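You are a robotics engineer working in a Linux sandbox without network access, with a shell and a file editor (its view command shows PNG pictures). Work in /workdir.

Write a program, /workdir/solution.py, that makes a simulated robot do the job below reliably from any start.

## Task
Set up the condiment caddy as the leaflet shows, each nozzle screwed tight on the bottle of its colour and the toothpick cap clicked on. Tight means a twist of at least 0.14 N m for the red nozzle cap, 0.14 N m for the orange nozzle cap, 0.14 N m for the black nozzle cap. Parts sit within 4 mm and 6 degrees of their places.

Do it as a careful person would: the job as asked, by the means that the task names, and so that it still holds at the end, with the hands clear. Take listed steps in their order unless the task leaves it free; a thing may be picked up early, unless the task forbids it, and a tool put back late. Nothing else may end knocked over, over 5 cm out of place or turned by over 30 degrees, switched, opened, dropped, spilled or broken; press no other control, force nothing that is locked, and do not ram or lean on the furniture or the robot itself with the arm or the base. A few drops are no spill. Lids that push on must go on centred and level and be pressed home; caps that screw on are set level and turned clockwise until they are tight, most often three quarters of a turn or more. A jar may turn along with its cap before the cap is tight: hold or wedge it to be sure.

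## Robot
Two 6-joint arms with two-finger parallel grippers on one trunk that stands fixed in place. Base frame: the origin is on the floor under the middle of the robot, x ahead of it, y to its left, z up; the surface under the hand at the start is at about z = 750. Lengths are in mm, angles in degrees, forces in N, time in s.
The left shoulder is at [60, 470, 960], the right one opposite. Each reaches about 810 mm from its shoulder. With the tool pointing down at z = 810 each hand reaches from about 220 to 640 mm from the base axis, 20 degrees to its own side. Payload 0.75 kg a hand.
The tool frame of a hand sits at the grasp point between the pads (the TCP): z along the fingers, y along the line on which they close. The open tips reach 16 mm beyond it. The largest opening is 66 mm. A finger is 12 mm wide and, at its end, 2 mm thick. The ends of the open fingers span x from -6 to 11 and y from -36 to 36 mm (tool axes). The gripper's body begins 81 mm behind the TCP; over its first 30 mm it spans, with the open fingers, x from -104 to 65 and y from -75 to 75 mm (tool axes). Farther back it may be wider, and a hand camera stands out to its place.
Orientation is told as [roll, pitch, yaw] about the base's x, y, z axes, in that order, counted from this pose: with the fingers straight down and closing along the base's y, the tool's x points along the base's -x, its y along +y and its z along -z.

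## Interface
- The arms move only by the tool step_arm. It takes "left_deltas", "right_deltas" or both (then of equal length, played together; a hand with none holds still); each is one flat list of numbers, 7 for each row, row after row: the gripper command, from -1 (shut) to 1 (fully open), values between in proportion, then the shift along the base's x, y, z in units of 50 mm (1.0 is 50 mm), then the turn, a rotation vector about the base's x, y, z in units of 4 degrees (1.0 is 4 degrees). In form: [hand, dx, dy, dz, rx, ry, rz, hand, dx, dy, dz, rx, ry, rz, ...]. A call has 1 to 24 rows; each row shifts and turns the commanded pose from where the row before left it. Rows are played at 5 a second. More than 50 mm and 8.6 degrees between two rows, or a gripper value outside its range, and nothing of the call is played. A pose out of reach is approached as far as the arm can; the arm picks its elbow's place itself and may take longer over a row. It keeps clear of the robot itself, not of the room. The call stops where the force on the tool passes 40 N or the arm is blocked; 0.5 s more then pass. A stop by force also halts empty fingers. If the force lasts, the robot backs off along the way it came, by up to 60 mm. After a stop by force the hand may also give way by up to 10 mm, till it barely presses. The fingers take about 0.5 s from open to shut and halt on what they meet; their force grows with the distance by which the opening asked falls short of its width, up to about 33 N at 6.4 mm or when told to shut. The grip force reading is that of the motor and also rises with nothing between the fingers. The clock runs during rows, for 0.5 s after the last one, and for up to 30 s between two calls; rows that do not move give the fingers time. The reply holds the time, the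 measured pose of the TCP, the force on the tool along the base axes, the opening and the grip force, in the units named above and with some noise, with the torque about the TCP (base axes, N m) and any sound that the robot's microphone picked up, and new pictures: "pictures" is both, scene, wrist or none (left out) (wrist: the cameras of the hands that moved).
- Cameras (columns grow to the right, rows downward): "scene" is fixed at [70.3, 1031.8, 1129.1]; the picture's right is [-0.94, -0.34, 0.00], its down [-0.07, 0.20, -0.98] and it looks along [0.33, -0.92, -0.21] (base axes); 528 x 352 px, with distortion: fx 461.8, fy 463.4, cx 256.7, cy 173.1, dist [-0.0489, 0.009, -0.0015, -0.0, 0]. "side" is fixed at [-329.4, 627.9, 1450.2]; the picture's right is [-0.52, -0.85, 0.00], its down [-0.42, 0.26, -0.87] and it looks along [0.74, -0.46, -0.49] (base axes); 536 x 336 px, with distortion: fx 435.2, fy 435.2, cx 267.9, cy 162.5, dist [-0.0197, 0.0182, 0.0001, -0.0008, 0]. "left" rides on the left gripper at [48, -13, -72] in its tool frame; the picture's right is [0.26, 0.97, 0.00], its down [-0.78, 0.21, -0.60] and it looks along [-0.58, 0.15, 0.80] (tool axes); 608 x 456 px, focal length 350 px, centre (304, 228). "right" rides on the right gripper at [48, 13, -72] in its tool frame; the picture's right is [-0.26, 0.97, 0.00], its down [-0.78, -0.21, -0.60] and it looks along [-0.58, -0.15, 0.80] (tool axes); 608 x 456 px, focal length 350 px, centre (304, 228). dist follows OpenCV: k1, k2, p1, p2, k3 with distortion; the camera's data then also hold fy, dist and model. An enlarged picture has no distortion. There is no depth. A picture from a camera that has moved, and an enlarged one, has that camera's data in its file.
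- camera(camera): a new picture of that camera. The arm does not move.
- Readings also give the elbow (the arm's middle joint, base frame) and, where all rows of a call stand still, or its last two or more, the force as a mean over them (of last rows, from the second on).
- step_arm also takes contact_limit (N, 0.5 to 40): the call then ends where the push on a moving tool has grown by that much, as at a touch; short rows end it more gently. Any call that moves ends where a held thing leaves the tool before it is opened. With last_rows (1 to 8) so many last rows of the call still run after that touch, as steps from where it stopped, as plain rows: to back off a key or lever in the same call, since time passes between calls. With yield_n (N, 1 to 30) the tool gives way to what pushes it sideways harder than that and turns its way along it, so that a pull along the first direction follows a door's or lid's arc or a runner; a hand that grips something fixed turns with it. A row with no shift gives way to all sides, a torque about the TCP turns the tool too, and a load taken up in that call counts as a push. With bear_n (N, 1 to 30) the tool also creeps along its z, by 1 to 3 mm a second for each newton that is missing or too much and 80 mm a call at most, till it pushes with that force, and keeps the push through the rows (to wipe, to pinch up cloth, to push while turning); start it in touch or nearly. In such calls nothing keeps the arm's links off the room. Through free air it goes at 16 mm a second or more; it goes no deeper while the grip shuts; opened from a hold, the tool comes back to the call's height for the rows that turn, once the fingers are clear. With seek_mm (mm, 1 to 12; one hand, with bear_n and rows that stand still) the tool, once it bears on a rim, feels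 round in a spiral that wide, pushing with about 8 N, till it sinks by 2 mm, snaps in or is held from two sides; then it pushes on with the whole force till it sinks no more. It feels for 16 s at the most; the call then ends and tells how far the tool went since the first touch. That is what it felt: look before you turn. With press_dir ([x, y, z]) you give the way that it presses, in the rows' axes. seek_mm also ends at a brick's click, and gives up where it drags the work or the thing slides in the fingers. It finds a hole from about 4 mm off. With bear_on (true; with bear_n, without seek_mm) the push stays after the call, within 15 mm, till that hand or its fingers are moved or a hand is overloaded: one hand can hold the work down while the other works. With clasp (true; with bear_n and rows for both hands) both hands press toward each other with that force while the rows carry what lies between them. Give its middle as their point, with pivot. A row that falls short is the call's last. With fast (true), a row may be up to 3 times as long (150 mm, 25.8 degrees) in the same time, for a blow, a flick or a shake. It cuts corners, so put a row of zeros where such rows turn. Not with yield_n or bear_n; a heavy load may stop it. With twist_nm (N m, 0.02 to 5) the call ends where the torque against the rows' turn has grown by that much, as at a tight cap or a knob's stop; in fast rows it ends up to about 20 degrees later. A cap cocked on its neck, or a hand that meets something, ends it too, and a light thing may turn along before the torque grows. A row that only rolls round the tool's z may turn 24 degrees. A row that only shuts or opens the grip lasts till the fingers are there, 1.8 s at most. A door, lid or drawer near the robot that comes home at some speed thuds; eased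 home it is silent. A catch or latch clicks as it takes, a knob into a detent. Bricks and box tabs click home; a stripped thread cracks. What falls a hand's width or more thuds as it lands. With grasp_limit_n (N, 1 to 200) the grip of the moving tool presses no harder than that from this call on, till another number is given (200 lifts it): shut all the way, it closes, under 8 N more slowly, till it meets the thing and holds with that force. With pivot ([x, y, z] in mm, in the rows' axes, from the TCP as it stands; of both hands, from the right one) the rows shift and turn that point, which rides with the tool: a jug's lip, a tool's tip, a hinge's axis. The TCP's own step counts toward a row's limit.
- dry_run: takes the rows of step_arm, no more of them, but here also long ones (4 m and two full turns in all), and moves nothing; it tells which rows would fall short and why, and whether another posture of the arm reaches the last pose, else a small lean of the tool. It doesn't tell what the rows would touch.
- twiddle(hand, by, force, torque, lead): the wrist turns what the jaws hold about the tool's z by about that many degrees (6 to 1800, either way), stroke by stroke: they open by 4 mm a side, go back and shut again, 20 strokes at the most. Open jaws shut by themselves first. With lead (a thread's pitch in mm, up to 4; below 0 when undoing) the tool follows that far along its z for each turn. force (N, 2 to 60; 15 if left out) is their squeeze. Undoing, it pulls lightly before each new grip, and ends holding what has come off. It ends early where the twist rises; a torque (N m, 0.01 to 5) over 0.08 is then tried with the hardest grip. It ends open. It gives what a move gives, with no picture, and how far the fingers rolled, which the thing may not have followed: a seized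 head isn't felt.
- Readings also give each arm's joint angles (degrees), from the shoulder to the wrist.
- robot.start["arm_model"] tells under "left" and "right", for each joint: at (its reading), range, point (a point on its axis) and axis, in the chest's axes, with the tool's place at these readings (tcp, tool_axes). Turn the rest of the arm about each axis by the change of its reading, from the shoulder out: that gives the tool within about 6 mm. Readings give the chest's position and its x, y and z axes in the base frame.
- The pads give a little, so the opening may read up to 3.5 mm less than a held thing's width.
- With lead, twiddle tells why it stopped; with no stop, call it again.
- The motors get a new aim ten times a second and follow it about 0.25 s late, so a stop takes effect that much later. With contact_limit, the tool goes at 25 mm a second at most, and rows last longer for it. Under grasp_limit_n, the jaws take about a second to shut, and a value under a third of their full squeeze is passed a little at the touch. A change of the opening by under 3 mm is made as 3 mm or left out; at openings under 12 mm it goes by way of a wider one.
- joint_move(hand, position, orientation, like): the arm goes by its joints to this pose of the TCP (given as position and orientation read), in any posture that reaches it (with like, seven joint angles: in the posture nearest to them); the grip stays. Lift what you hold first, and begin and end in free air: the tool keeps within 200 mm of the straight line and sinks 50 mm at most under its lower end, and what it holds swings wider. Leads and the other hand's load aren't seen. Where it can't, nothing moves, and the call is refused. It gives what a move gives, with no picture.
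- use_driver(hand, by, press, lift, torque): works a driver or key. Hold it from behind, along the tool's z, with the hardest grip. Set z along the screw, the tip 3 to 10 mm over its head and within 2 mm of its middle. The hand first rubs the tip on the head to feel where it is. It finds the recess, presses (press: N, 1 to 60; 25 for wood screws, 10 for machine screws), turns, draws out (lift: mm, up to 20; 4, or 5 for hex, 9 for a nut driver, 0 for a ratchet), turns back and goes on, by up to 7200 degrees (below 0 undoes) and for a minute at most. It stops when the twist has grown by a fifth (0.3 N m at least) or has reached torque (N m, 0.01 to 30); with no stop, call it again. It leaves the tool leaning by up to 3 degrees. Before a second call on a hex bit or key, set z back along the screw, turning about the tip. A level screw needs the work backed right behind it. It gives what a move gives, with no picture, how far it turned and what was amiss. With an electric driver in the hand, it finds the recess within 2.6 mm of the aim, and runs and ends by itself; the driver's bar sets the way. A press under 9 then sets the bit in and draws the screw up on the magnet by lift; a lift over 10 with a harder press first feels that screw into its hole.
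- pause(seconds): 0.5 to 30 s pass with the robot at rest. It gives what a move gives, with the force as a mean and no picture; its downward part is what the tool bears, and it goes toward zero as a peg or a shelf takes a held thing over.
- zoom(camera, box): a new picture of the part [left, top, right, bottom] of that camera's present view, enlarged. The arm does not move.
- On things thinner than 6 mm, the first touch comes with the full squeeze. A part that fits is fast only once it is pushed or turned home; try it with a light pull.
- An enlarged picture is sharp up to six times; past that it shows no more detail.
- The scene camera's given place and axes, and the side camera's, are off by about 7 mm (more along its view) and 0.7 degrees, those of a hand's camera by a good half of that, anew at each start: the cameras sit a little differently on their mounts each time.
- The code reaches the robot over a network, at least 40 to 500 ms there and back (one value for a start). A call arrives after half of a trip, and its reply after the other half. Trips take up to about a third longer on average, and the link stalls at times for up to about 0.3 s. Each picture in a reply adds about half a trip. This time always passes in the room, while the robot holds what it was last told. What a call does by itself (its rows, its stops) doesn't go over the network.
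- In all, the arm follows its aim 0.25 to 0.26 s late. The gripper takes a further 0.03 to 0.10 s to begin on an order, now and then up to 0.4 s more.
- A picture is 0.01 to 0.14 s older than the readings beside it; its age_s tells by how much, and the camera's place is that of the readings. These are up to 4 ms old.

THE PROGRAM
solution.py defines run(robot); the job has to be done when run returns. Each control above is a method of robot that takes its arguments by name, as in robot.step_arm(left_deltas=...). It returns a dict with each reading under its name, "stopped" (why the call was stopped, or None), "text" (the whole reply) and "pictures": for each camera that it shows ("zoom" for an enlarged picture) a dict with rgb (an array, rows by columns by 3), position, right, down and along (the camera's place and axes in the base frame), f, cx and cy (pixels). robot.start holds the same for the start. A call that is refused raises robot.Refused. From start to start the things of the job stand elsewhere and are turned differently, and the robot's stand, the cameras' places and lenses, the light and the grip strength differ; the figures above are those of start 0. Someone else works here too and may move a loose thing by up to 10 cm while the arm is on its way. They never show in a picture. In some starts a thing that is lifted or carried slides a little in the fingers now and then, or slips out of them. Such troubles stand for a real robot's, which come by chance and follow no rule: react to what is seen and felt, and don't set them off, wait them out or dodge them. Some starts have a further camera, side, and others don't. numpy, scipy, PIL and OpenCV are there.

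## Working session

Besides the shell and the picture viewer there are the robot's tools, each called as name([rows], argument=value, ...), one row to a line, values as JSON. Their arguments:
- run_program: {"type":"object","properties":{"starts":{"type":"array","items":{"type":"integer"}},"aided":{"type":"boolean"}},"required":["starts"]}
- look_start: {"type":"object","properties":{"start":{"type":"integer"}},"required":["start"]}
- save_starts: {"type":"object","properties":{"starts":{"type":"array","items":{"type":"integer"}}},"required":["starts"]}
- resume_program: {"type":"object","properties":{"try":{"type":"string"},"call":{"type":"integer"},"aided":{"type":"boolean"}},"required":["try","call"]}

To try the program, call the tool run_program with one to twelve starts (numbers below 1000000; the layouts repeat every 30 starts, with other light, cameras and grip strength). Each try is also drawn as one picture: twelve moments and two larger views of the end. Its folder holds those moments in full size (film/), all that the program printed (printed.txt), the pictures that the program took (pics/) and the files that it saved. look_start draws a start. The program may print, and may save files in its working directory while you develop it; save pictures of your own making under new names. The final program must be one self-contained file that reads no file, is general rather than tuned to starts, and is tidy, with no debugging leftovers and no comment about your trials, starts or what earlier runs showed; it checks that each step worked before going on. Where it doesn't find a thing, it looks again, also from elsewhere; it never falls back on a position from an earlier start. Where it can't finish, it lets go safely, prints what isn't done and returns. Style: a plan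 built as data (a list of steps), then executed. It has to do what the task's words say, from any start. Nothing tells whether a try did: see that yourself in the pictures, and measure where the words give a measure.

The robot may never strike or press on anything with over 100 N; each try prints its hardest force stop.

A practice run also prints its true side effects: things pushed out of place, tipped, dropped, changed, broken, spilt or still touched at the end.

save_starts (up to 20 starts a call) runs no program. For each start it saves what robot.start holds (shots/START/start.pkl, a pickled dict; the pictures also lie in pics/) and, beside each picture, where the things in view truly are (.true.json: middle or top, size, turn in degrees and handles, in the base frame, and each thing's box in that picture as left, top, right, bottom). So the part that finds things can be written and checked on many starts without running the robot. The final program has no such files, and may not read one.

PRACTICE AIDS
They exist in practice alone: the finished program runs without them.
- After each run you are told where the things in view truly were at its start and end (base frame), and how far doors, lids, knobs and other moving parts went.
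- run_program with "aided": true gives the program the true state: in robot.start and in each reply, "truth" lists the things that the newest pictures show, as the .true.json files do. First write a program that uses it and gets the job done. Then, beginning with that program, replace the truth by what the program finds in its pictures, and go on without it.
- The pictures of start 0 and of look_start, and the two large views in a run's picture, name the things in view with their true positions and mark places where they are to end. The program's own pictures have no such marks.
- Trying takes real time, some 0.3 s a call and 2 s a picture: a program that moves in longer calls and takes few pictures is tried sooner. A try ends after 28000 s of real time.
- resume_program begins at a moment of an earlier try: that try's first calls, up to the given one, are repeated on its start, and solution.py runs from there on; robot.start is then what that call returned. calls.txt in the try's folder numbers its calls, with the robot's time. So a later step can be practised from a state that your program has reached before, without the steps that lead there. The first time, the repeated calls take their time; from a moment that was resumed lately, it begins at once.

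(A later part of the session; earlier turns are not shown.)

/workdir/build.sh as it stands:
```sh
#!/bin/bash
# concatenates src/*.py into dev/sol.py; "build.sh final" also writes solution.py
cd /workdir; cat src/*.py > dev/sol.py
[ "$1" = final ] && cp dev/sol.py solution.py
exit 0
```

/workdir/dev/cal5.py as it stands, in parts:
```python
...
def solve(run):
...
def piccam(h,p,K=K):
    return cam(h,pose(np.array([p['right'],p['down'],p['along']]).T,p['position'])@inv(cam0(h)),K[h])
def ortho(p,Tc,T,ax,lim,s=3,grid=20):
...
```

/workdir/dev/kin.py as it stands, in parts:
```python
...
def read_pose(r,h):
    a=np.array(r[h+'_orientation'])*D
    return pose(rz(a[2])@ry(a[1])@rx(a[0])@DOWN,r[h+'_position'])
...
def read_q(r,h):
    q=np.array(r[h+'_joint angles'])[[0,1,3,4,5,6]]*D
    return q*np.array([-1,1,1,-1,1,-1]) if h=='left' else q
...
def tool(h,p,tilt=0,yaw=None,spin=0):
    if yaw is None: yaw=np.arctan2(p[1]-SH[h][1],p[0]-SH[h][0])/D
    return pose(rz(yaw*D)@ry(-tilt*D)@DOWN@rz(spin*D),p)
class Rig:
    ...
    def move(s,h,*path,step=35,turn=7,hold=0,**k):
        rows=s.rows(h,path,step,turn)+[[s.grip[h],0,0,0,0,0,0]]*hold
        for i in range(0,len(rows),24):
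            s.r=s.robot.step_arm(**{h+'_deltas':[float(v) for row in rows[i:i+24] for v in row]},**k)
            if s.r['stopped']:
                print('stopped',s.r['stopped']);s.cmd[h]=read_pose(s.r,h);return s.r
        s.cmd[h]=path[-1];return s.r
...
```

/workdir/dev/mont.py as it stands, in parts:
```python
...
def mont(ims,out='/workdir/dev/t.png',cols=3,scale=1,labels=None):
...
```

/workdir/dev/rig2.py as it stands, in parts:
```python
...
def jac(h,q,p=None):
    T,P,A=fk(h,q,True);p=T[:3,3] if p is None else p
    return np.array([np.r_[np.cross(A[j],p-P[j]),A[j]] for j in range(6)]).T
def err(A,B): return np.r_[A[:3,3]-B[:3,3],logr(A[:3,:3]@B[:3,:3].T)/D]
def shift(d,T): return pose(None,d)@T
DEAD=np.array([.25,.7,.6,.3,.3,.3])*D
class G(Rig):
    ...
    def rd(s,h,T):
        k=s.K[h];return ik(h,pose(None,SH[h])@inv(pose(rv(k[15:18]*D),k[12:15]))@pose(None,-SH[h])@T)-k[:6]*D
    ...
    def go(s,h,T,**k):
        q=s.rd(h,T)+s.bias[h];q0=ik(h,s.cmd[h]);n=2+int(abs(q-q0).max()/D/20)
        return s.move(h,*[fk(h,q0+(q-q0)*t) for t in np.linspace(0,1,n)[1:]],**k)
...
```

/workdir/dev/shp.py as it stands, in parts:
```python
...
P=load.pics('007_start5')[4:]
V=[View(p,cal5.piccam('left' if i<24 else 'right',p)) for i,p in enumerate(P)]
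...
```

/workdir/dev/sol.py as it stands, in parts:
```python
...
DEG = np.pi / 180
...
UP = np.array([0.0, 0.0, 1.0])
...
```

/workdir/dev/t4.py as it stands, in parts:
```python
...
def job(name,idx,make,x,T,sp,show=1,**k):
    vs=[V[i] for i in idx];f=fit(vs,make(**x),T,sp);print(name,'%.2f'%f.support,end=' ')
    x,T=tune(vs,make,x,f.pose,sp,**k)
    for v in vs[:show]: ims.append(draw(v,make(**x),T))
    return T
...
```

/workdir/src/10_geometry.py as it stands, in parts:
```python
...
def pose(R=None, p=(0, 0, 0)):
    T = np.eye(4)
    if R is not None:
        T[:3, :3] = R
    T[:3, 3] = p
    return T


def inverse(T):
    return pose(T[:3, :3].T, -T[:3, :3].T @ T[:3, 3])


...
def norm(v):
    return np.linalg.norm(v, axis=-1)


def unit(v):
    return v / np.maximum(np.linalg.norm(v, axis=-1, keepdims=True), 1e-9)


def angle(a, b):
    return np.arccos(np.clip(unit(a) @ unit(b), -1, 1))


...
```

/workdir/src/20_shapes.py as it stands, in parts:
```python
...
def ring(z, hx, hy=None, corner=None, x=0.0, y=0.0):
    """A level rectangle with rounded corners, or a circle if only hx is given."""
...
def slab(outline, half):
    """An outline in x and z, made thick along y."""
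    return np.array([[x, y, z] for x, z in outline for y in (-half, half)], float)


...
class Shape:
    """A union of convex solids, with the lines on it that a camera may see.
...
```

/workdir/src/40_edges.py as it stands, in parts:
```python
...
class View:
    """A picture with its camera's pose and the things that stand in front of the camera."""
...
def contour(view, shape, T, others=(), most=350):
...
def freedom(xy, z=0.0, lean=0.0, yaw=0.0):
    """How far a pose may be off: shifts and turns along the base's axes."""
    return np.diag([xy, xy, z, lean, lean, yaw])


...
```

View /workdir/dev/t.png

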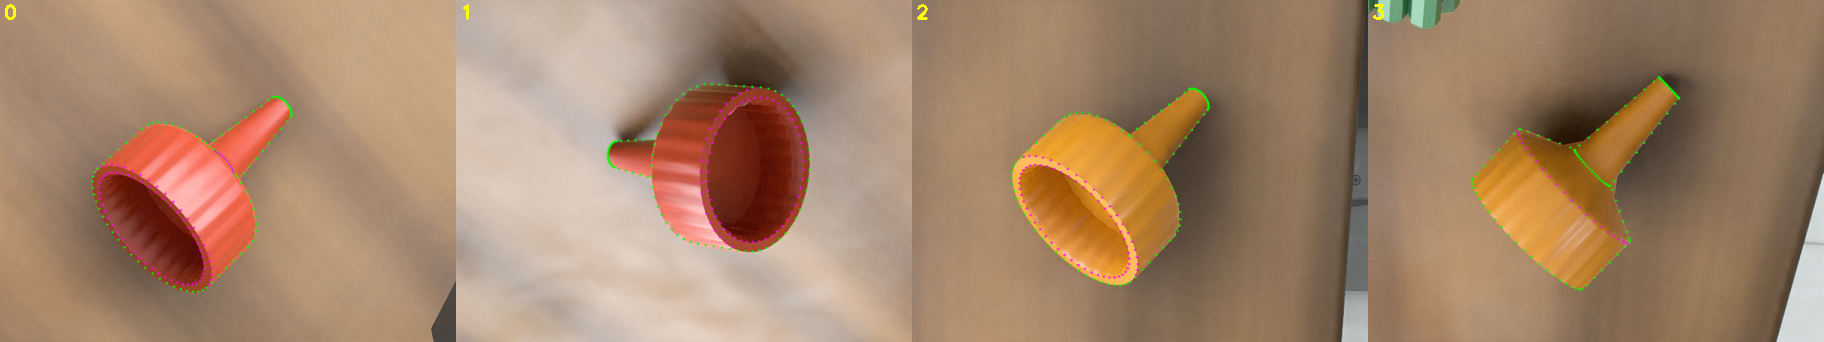

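View /workdir/dev/t2.png

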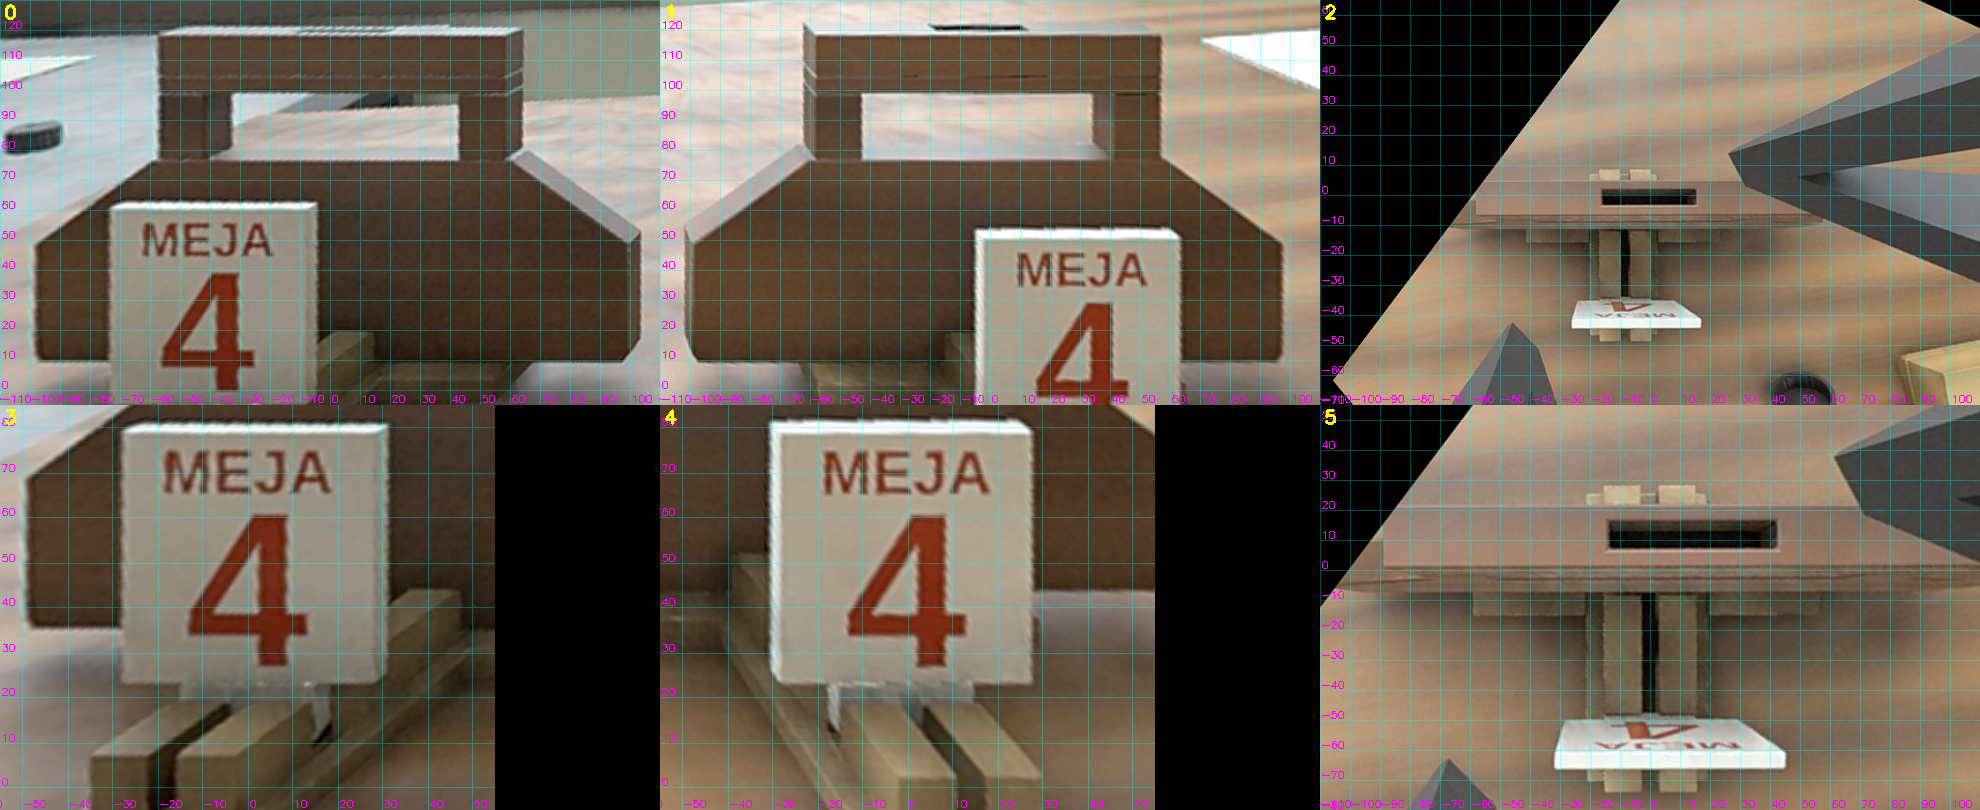

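```bash
cd /workdir/dev; cat > t6.py <<'E'
from t4 import *
def handle(w,z1,w2,z2,wi,z3,h,t,sx,sy): return Shape([slab([(-w,0),(w,0),(w,z1),(w2,z2),(-w2,z2),(-w,z1)],t),box((wi,w2),(-t,t),(z2,z3)),box((-wi,-w2),(-t,t),(z2,z3)),box((-w2,w2),(-t,t),(z3,h))],[(ring(h,sx,sy,0),UP)])
Th=job('handle',[15,16,17,18,19,20,48,49,50],handle,dict(w=99,z1=39,w2=58,z2=68,wi=42,z3=90,h=110,t=6,sx=16,sy=2.7),pose(rz(-101*DEG),[606,247,758.4]),freedom(2,.5,.01,.02),show=0)
def card(w,z1,h,t,wt): return Shape([box((-w,w),(-t,t),(z1,h)),box((-wt,wt),(-t,t),(0,z1))])
Tc=job('card',[15,16,17,18,19,20,48,49,50],card,dict(w=28,z1=14,h=70,t=2,wt=15),pose(rz(-101*DEG),[557,256,758.4]),freedom(2,.3,.01,.02),show=0)
print(inverse(Th)@Tc)
def bundle(R,l,r):
    a=np.arange(6)*60*DEG
    return Shape([np.vstack([ring(z,r)+[(R-r)*np.cos(b),(R-r)*np.sin(b),0] for z in(-l,l) for b in a])[::2]])
Tb=job('bundle',[21,22,23,42,43,44],bundle,dict(R=15.5,l=100,r=3),pose(rz(172*DEG)@rx(90*DEG),[271,-16,763.9]),freedom(2,.5,.01,.02),show=0);print(Tb)
import cal5
o=[cal5.ortho(P[i],V[i].camera,Tb@pose(None,[0,13,0]),(2,0),(-110,110,-25,25),s=4,grid=10) for i in(22,23,43,44)]
mont.mont(o,cols=2)
mont.mont([(255*(P[i]['rgb']/255)**.7).astype('u1') for i in(18,19,20,48,49,50,37,38)],out='t2.png',cols=4,scale=.7)
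E
python3 t6.py; ls ../runs/003_start1/pics ../runs/004_start0/pics ../runs/005_start0/pics | tr '\n' ' ' | sed 's/[0-9a-z_]*.json//g'
```

```text
handle 0.45 w=98.70 z1=39.69 w2=58.19 z2=67.77 wi=42.07 z3=89.88 h=109.45 t=5.32 sx=16.26 sy=2.73 | sup 0.49 [605.76 247.4  759.22]
card 0.58 w=28.18 z1=15.33 h=71.28 t=1.99 wt=15.28 | sup 0.57 [557.11 256.76 758.01]
[[  1.     0.01  -0.    -0.27]
 [ -0.01   1.    -0.   -49.54]
 [  0.     0.     1.    -1.17]
 [  0.     0.     0.     1.  ]]
bundle 0.42 R=14.67 l=99.72 r=2.48? | sup 0.60 [270.59 -15.97 763.69]
[[ -0.99   0.11   0.13 270.59]
 [  0.13  -0.02   0.99 -15.97]
 [  0.11   0.99   0.01 763.69]
 [  0.     0.     0.     1.  ]]
../runs/003_start1/pics:  000_left.png  000_right.png  000_scene.png  000_side.png  ../runs/004_start0/pics:  000_left.png  000_right.png  000_scene.png  000_side.png  001_zoom.png  002_zoom.png  003_zoom.png  004_zoom.png  ../runs/005_start0/pics:  000_left.png  000_right.png  000_scene.png  000_side.png  094_right.png  095_zoom.png  096_scene.png  099_right.png 
```

View /workdir/dev/t.png

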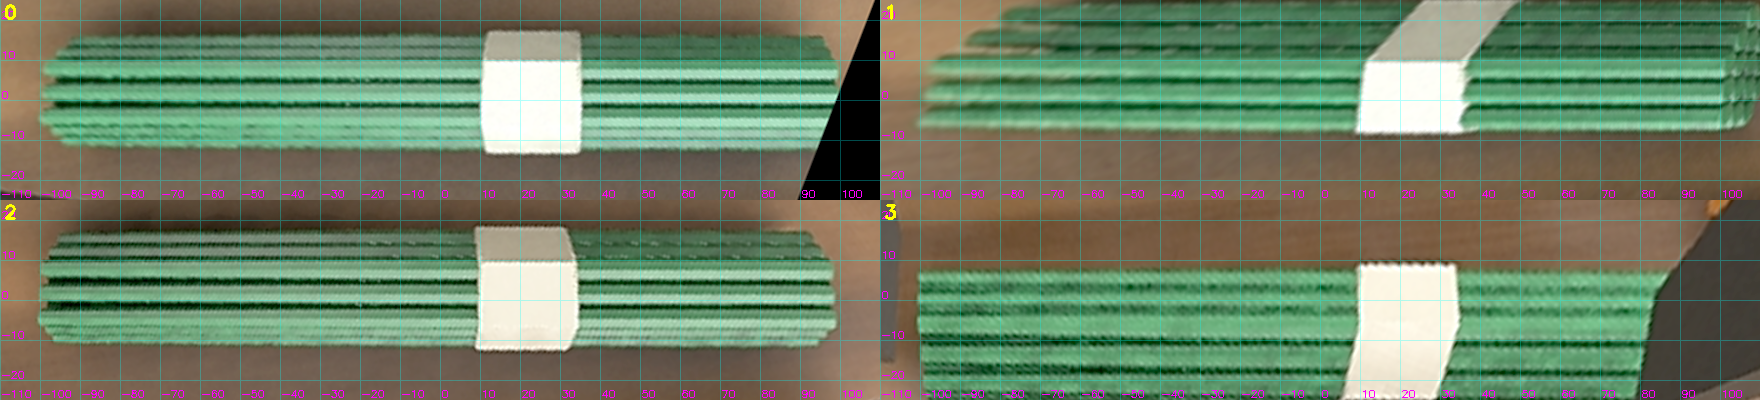

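View /workdir/dev/t2.png

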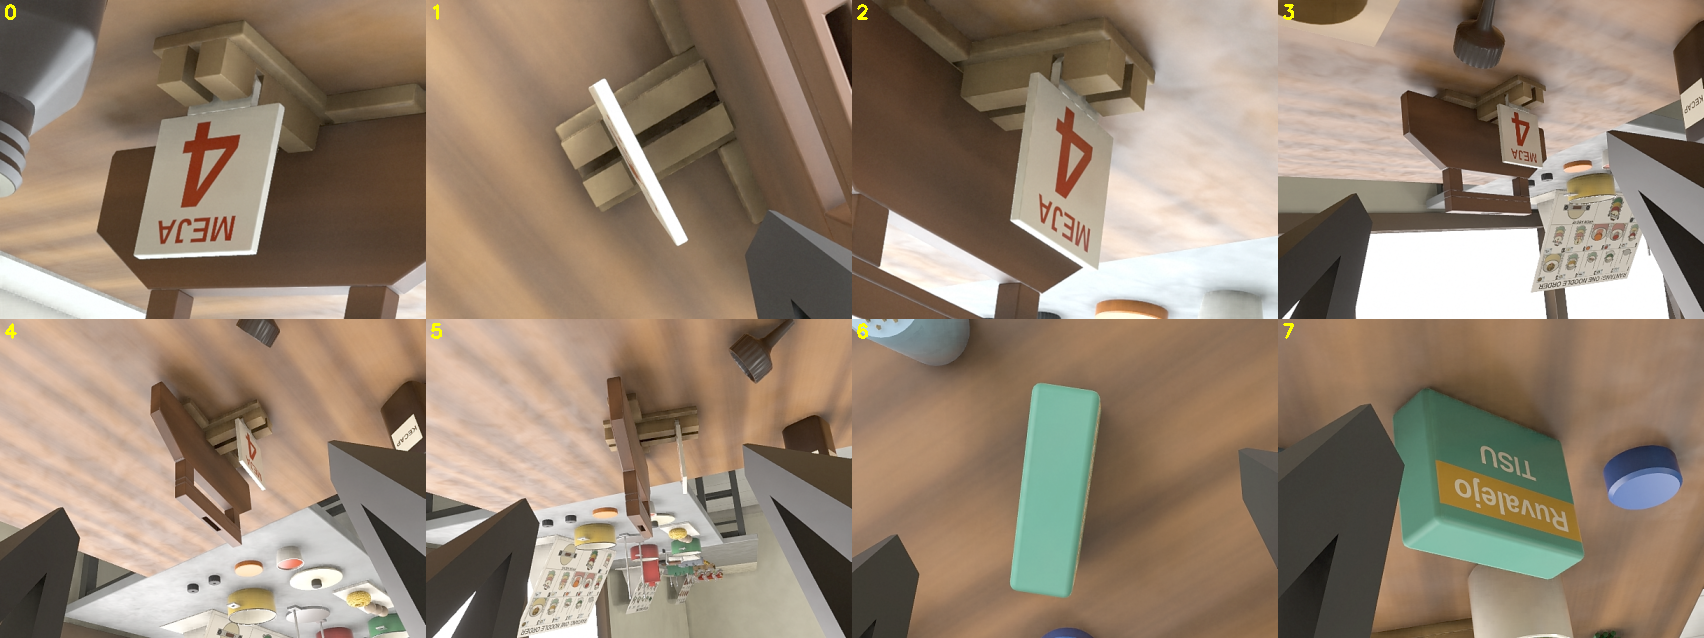

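```bash
cd /workdir/dev; cat > t7.py <<'E'
from shp import *
import pickle
L=pickle.load(open('../runs/008_start5/log.pkl','rb'))
print([(i,e['cam'],e['tag']) for i,e in enumerate(L)])
mont.mont([(255*(L[i]['pic']['rgb']/255)**.8).astype('u1') for i in(0,3,6,9,14,15,16,17)],cols=4,scale=.8,labels=(0,3,6,9,14,15,16,17))
ims=[]
for s in range(0,30,2):
    p=pickle.load(open(f'../shots/{s}/start.pkl','rb'))['pictures']['side']['rgb'];ims.append(cv2.resize(p,(380,250),interpolation=cv2.INTER_AREA))
mont.mont(ims,out='t2.png',cols=5,labels=range(0,30,2))
E
python3 t7.py
```

```text
[(0, 'left', 'grip'), (1, 'left', 'gripz'), (2, 'left', 'grip'), (3, 'left', 'gripz'), (4, 'left', 'grip'), (5, 'left', 'gripz'), (6, 'left', 'grip'), (7, 'left', 'gripz'), (8, 'left', 'grip'), (9, 'left', 'gripz'), (10, 'left', 'grip'), (11, 'left', 'gripz'), (12, 'left', 'grip'), (13, 'left', 'gripz'), (14, 'left', 'deck'), (15, 'left', 'deck'), (16, 'left', 'deck'), (17, 'left', 'deck')]
```

View /workdir/dev/t.png

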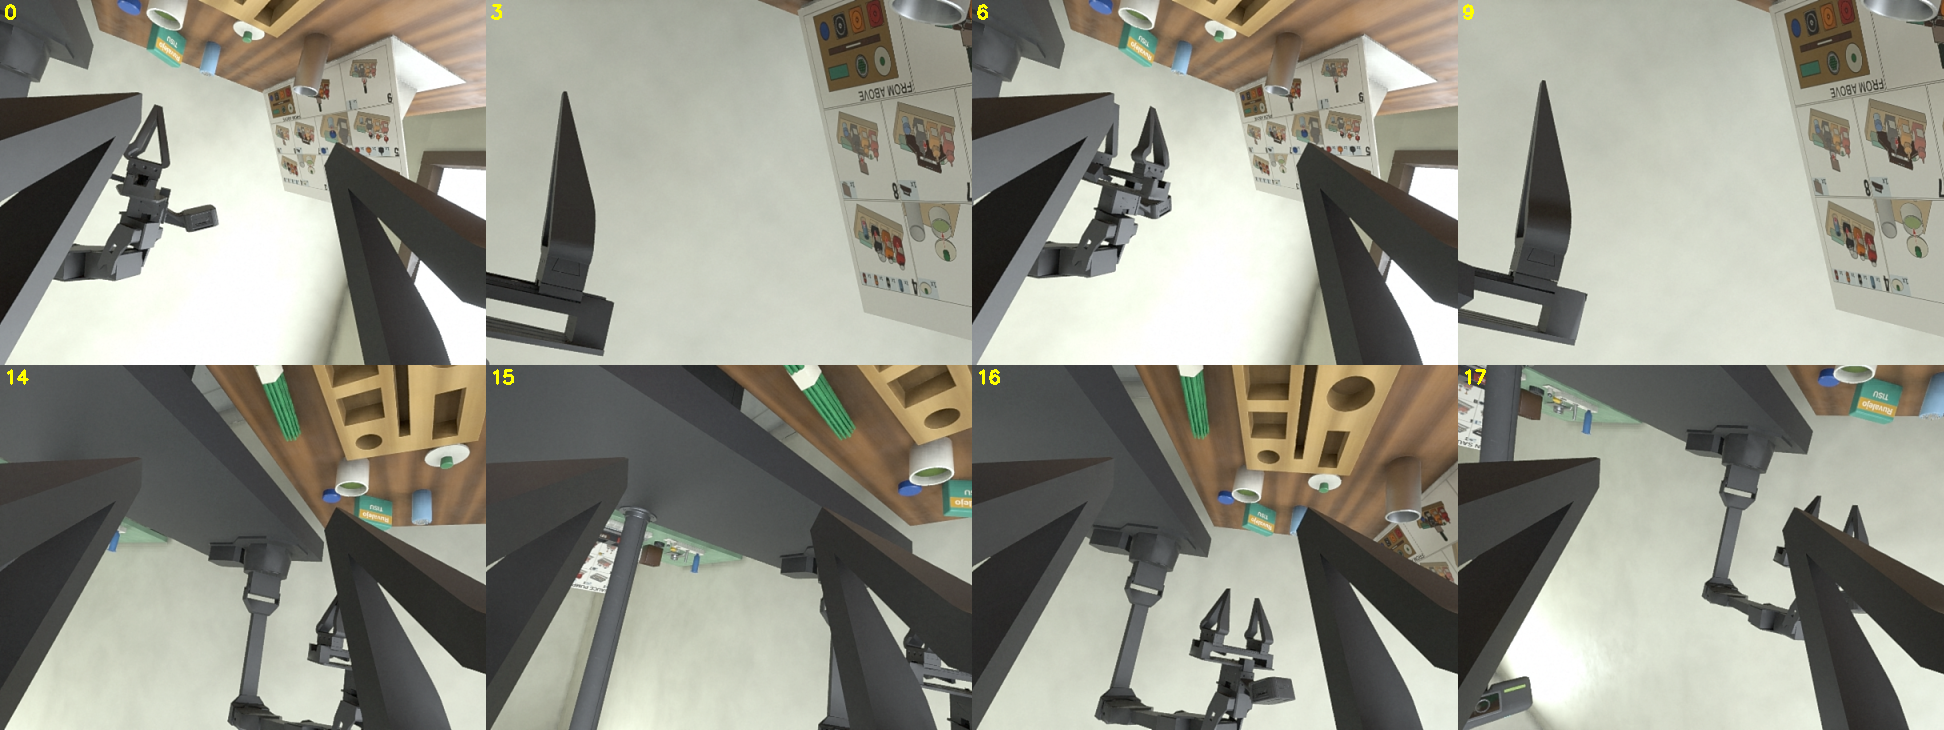

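View /workdir/dev/t2.png

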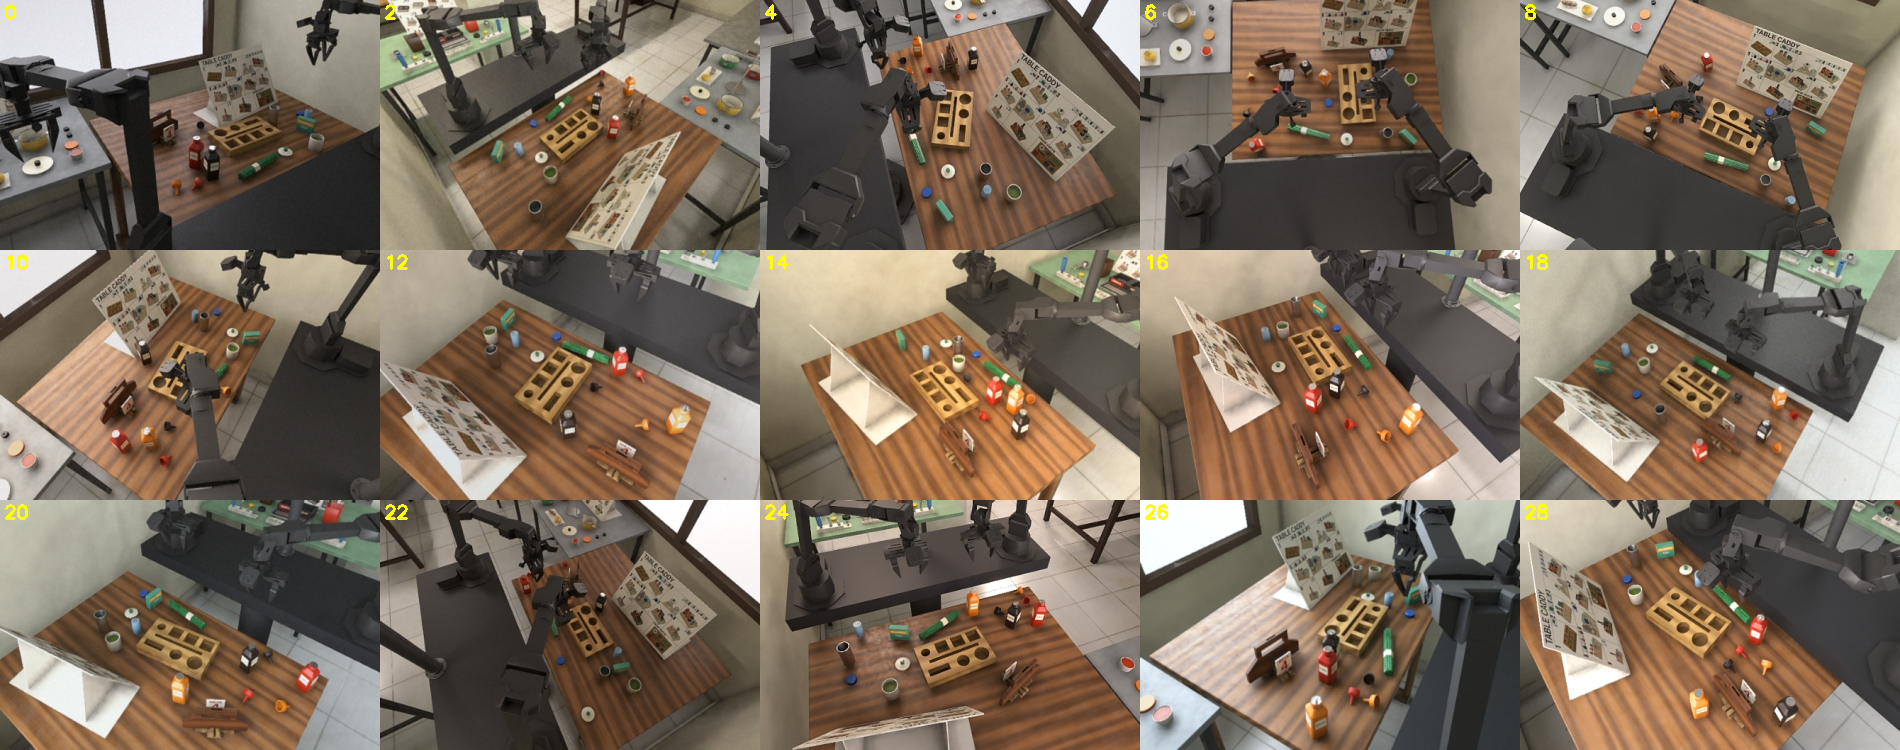

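```bash
cd /workdir/dev; cat > t7.py <<'E'
from shp import *
import pickle
L=pickle.load(open('../runs/008_start5/log.pkl','rb'))
W={i:View(L[i]['pic'],cal5.piccam('left',L[i]['pic'])) for i in range(18)}
def ray(v,x,y): return v.camera[:3,3],unit(v.camera[:3,:3]@np.r_[(np.array([x,y])-v.centre)/v.focal,1])
def hit(v,x,y,z): o,d=ray(v,x,y);return o+d*(z-o[2])/d[2]
def tri(*a):
    A=0;b=0
    for v,x,y in a: o,d=ray(v,x,y);M=np.eye(3)-np.outer(d,d);A=A+M;b=b+M@o
    return np.linalg.solve(A,b)
s=1/.8
print('deck corner top',tri((W[14],322*s,(561-365)*s),(W[15],(912-486)*s,(553-365)*s),(W[16],(1210-972)*s,(556-365)*s),(W[17],(1808-1458)*s,(452-365)*s)))
print('deck corner low',tri((W[14],324*s,(541-365)*s),(W[15],(913-486)*s,(533-365)*s),(W[16],(1210-972)*s,(538-365)*s),(W[17],(1812-1458)*s,(433-365)*s)))
print('pole',hit(W[15],(638-486)*s,(514-365)*s,833))
print('table edge',hit(W[14],222*s,0,750),hit(W[14],330*s,(527-365)*s,750),hit(W[14],480*s,(523-365)*s,750))
a=hit(W[0],391*s,35*s,752);b=hit(W[0],263*s,91*s,752);print('leaflet',a,b,norm(a-b),hit(W[0],466*s,82*s,752))
u=unit(b-a)
for v,x,y in[(W[0],284*s,190*s),(W[6],(1252-972)*s,191*s)]:
    o,d=ray(v,x,y);t=((b-o)@u)/(d@u);p=o+t*d;print('top corner',p,p-b,norm(p-b),angle(p-b,UP)/DEG)
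p=L[9]['pic'];v=W[9];o,d=ray(v,(1838-1458)*s,308*s);t=((b-o)@u)/(d@u);p=o+t*d;print(p,p-b,norm(p-b),angle(p-b,UP)/DEG)
E
python3 t7.py
```

```text
deck corner top [ 247.76 -377.03  884.61]
deck corner low [ 235.88 -408.82  831.73]
pole [-219.7    -4.04  833.  ]
table edge [213.16  18.3  750.  ] [ 211.56 -534.05  750.  ] [ 543.08 -539.59  750.  ]
leaflet [630.88 -94.04 752.  ] [ 624.99 -519.24  752.  ] 425.24224603513323 [824.5  -99.38 752.  ]
top corner [ 771.92 -521.28 1013.67] [146.93  -2.03 261.67] 300.1069608882466 29.315874291785825
top corner [ 760.42 -521.12 1021.93] [135.43  -1.87 269.93] 302.0006287944448 26.645826753707286
[ 774.87 -521.32 1013.74] [149.88  -2.07 261.74] 301.61730190240445 29.798729400444063
```

```bash
cd /workdir/dev; cat >> t7.py <<'E'
print()
for a in((W[14],322*s,(561-365)*s),(W[15],(912-486)*s,(553-365)*s),(W[16],(1210-972)*s,(556-365)*s),(W[17],(1808-1458)*s,(452-365)*s)): print(hit(*a,833),a[0].camera[:3,3])
# front edge line: upper and lower
for z in(833,): print(hit(W[14],120*s,0,z),hit(W[15],(590-486)*s,0,z),hit(W[16],(1110-972)*s,0,z))
import pickle
ims=[]
for st in(6,24,2):
    S=pickle.load(open(f'../shots/{st}/start.pkl','rb'));p=S['pictures']['side'];v=View(p,pose(np.array([p['right'],p['down'],p['along']]).T,p['position']))
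    im=cv2.resize(p['rgb'],None,fx=1.2,fy=1.2)
    Sh=Shape([box((-300,170),(-590,590),(773,833))]);c=contour(v,Sh,np.eye(4),most=500)
    for x,y in c.pixels*1.2: cv2.circle(im,(int(x),int(y)),1,(0,255,0),-1)
    ims.append(im)
mont.mont(ims,cols=3)
E
python3 t7.py | tail -6
```

```text
[ 178.17 -601.09  833.  ] [ 424.35  218.82 1058.  ]
[ 208.2  -508.13  833.  ] [ 447.82  203.52 1054.79]
[ 189.28 -587.1   833.  ] [ 405.04  228.23 1049.24]
[ 185.35 -583.47  833.  ] [ 431.74  224.48 1022.27]
[172.06 112.05 833.  ] [167.2  198.25 833.  ] [226.06  55.65 833.  ]
```

View /workdir/dev/t.png

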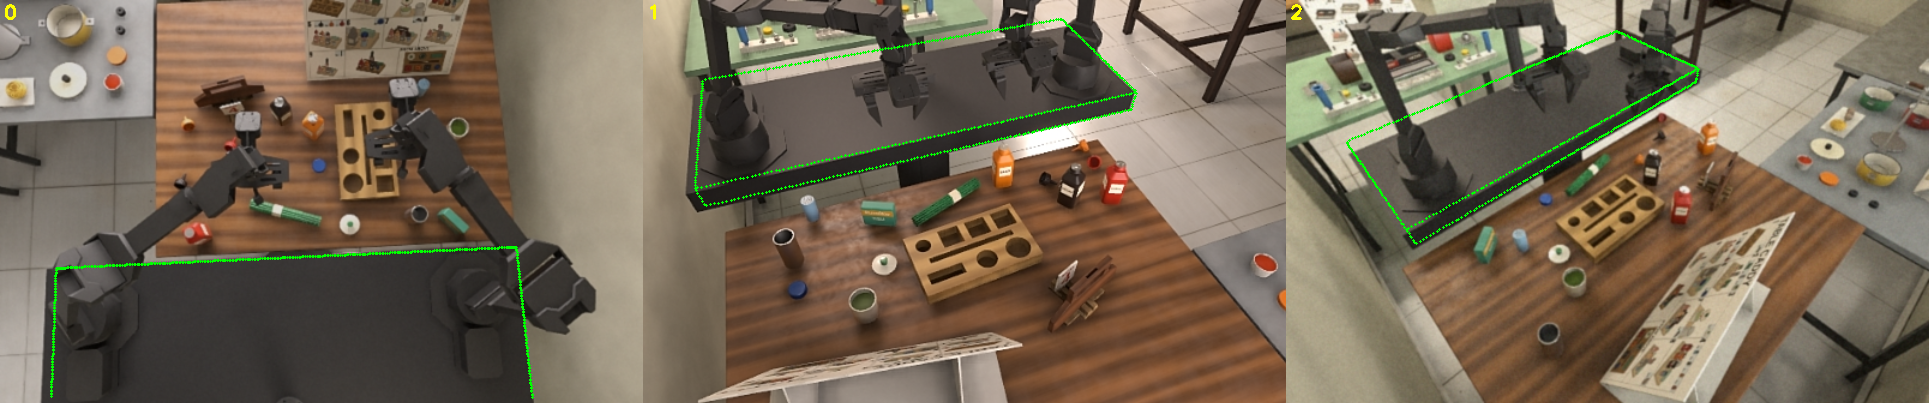

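```bash
cd /workdir
cat > solution.py <<'E'
import sys;sys.path.insert(0,'/workdir/dev')
from rig2 import *
def run(robot):
    g=G(robot);h='left';g.go('right',tool('right',[300,-400,1000]))
    T=tool(h,[420,140,900],10);g.go(h,T);q=g.rd(h,T);Z=fk(h,q)
    d=np.linalg.lstsq(jac(h,q),[0,0,8,0,0,0],rcond=1e-4)[0];d=d+np.where(d>=0,1,-1)*(2*DEAD+.3*D)
    def show(tag,f,n=6):
        E=[];Q=[]
        for i in range(n): f();E.append(err(read_pose(g.r,h),Z));Q.append((read_q(g.r,h)-q)/D)
        print(tag,np.mean(E,0),np.std(E,0),np.std(Q,0))
        if tag=='fast':print(np.array(E)[:,:3].T)
    show('fast',lambda:g.move(h,fk(h,q+d),fk(h,q+d),Z,hold=2))
    show('hold',lambda:g.move(h,Z,hold=5),4)
    show('slow',lambda:g.move(h,fk(h,q+d),fk(h,q+d),*[fk(h,q+d*t) for t in(.6,.4,.3,.2,.12,.06,0)],hold=2))
    show('big',lambda:g.move(h,fk(h,q+2.5*d),fk(h,q+2.5*d),Z,hold=2))
    show('dither',lambda:g.move(h,*[fk(h,q+DEAD*a*np.sign(d)) for a in(4,4,-3.3,-3.3,2.6,2.6,-2,-2,1.5,1.5,-1.1,-1.1,.7,.7,0)],hold=1))
    show('dith1',lambda:g.move(h,*[fk(h,q+DEAD*a*np.sign(d)) for a in(5,-5,4.5,-4,3.5,-3,2.5,-2,1.5,-1,.5,0)],hold=1))
    show('cart',lambda:g.move(h,shift([0,0,25],Z),shift([0,0,25],Z),shift([0,0,10],Z),Z,hold=2))
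    print(robot.dry_run(left_deltas=[1,-5,0,0,0,0,0,1,0,0,-1,0,0,0])['text'])
E
```

```text
(no output)
```

run_program(starts=[5], aided=true)

```text
start 5: the program ran to its end; ended at 133 s after 49 calls; force stops 0; side effects: none; picture: runs/011_start5/film.png
truly, at the start (base frame, mm): condiment caddy middle [409.0, -42.0, 767.0], turned -90.0 degrees; handle board middle [606.0, 247.0, 813.0], turned -101.0 degrees; table number middle [557.0, 256.0, 793.0], turned -101.0 degrees; chilli sauce bottle middle [284.0, 409.0, 810.0], turned -161.0 degrees; tomato sauce bottle middle [282.0, 253.0, 810.0], turned -144.0 degrees; soy sauce bottle middle [414.0, 351.0, 810.0], turned -151.0 degrees; relish pot middle [326.0, -236.0, 776.0], turned -75.0 degrees; pot lid middle [461.0, -241.0, 763.0], turned 25.0 degrees; chopstick cup middle [566.0, -188.0, 795.0], turned -22.0 degrees; chopstick bundle middle [271.0, -16.0, 763.0], turned 172.0 degrees; toothpick jar middle [430.0, -370.0, 781.0], turned 12.0 degrees; tissue box middle [341.0, -383.0, 781.0], turned -40.0 degrees; red nozzle cap middle [367.0, 176.0, 762.0], turned -5.0 degrees; orange nozzle cap middle [244.0, 127.0, 762.0], turned -136.0 degrees; black nozzle cap middle [467.0, 162.0, 762.0], turned -167.0 degrees; toothpick jar cap middle [263.0, -336.0, 757.0], turned 98.0 degrees
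truly, at the end (base frame, mm): condiment caddy middle [409.0, -42.0, 767.0], turned -90.0 degrees; handle board middle [606.0, 247.0, 813.0], turned -101.0 degrees; table number middle [557.0, 256.0, 793.0], turned -101.0 degrees; chilli sauce bottle middle [284.0, 409.0, 810.0], turned -161.0 degrees; tomato sauce bottle middle [282.0, 253.0, 810.0], turned -144.0 degrees; soy sauce bottle middle [414.0, 351.0, 810.0], turned -151.0 degrees; relish pot middle [326.0, -236.0, 776.0], turned -75.0 degrees; pot lid middle [461.0, -241.0, 763.0], turned 25.0 degrees; chopstick cup middle [566.0, -188.0, 795.0], turned -22.0 degrees; chopstick bundle middle [271.0, -16.0, 763.0], turned 172.0 degrees; toothpick jar middle [430.0, -370.0, 781.0], turned 12.0 degrees; tissue box middle [341.0, -383.0, 781.0], turned -40.0 degrees; red nozzle cap middle [367.0, 176.0, 762.0], turned -5.0 degrees; orange nozzle cap middle [244.0, 127.0, 762.0], turned -136.0 degrees; black nozzle cap middle [467.0, 162.0, 762.0], turned -167.0 degrees; toothpick jar cap middle [263.0, -336.0, 757.0], turned 98.0 degrees
fast [-1.2   0.24  4.8  -0.95  0.53 -0.29] [0.97 1.18 2.32 0.24 0.15 0.08] [0.11 0.41 0.4  0.09 0.4  0.18]
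[[ 0.25 -2.55 -0.55 -2.15 -1.55 -0.65]
 [-0.74 -1.04  1.36  2.26 -0.04 -0.34]
 [ 0.15  3.85  5.25  5.85  7.05  6.65]]
hold [-0.98  0.06  5.47 -0.86  0.63 -0.23] [0.15 0.22 0.57 0.03 0.04 0.  ] [0.   0.   0.05 0.   0.05 0.  ]
slow [-1.2  -0.54  6.45 -1.04  0.43 -0.44] [0.54 0.55 0.54 0.12 0.1  0.1 ] [0.08 0.13 0.14 0.07 0.18 0.16]
big [-1.32 -0.44  7.3  -0.96  0.57 -0.34] [1.17 1.48 0.92 0.15 0.12 0.13] [0.1  0.39 0.55 0.13 0.31 0.15]
dither [-0.74  1.46 -2.32 -0.31  1.24 -0.19] [0.47 1.31 0.54 0.11 0.17 0.12] [0.08 0.23 0.32 0.12 0.25 0.15]
dith1 [ 0.23  2.66 -3.64 -0.28  1.2  -0.07] [0.65 1.82 1.66 0.16 0.21 0.1 ] [0.17 0.21 0.4  0.09 0.26 0.21]
cart [ 2.43  1.92  3.08 -0.95  0.53  0.06] [0.49 0.35 0.88 0.05 0.05 0.  ] [0.04 0.14 0.15 0.   0.15 0.04]
every row is in reach
```

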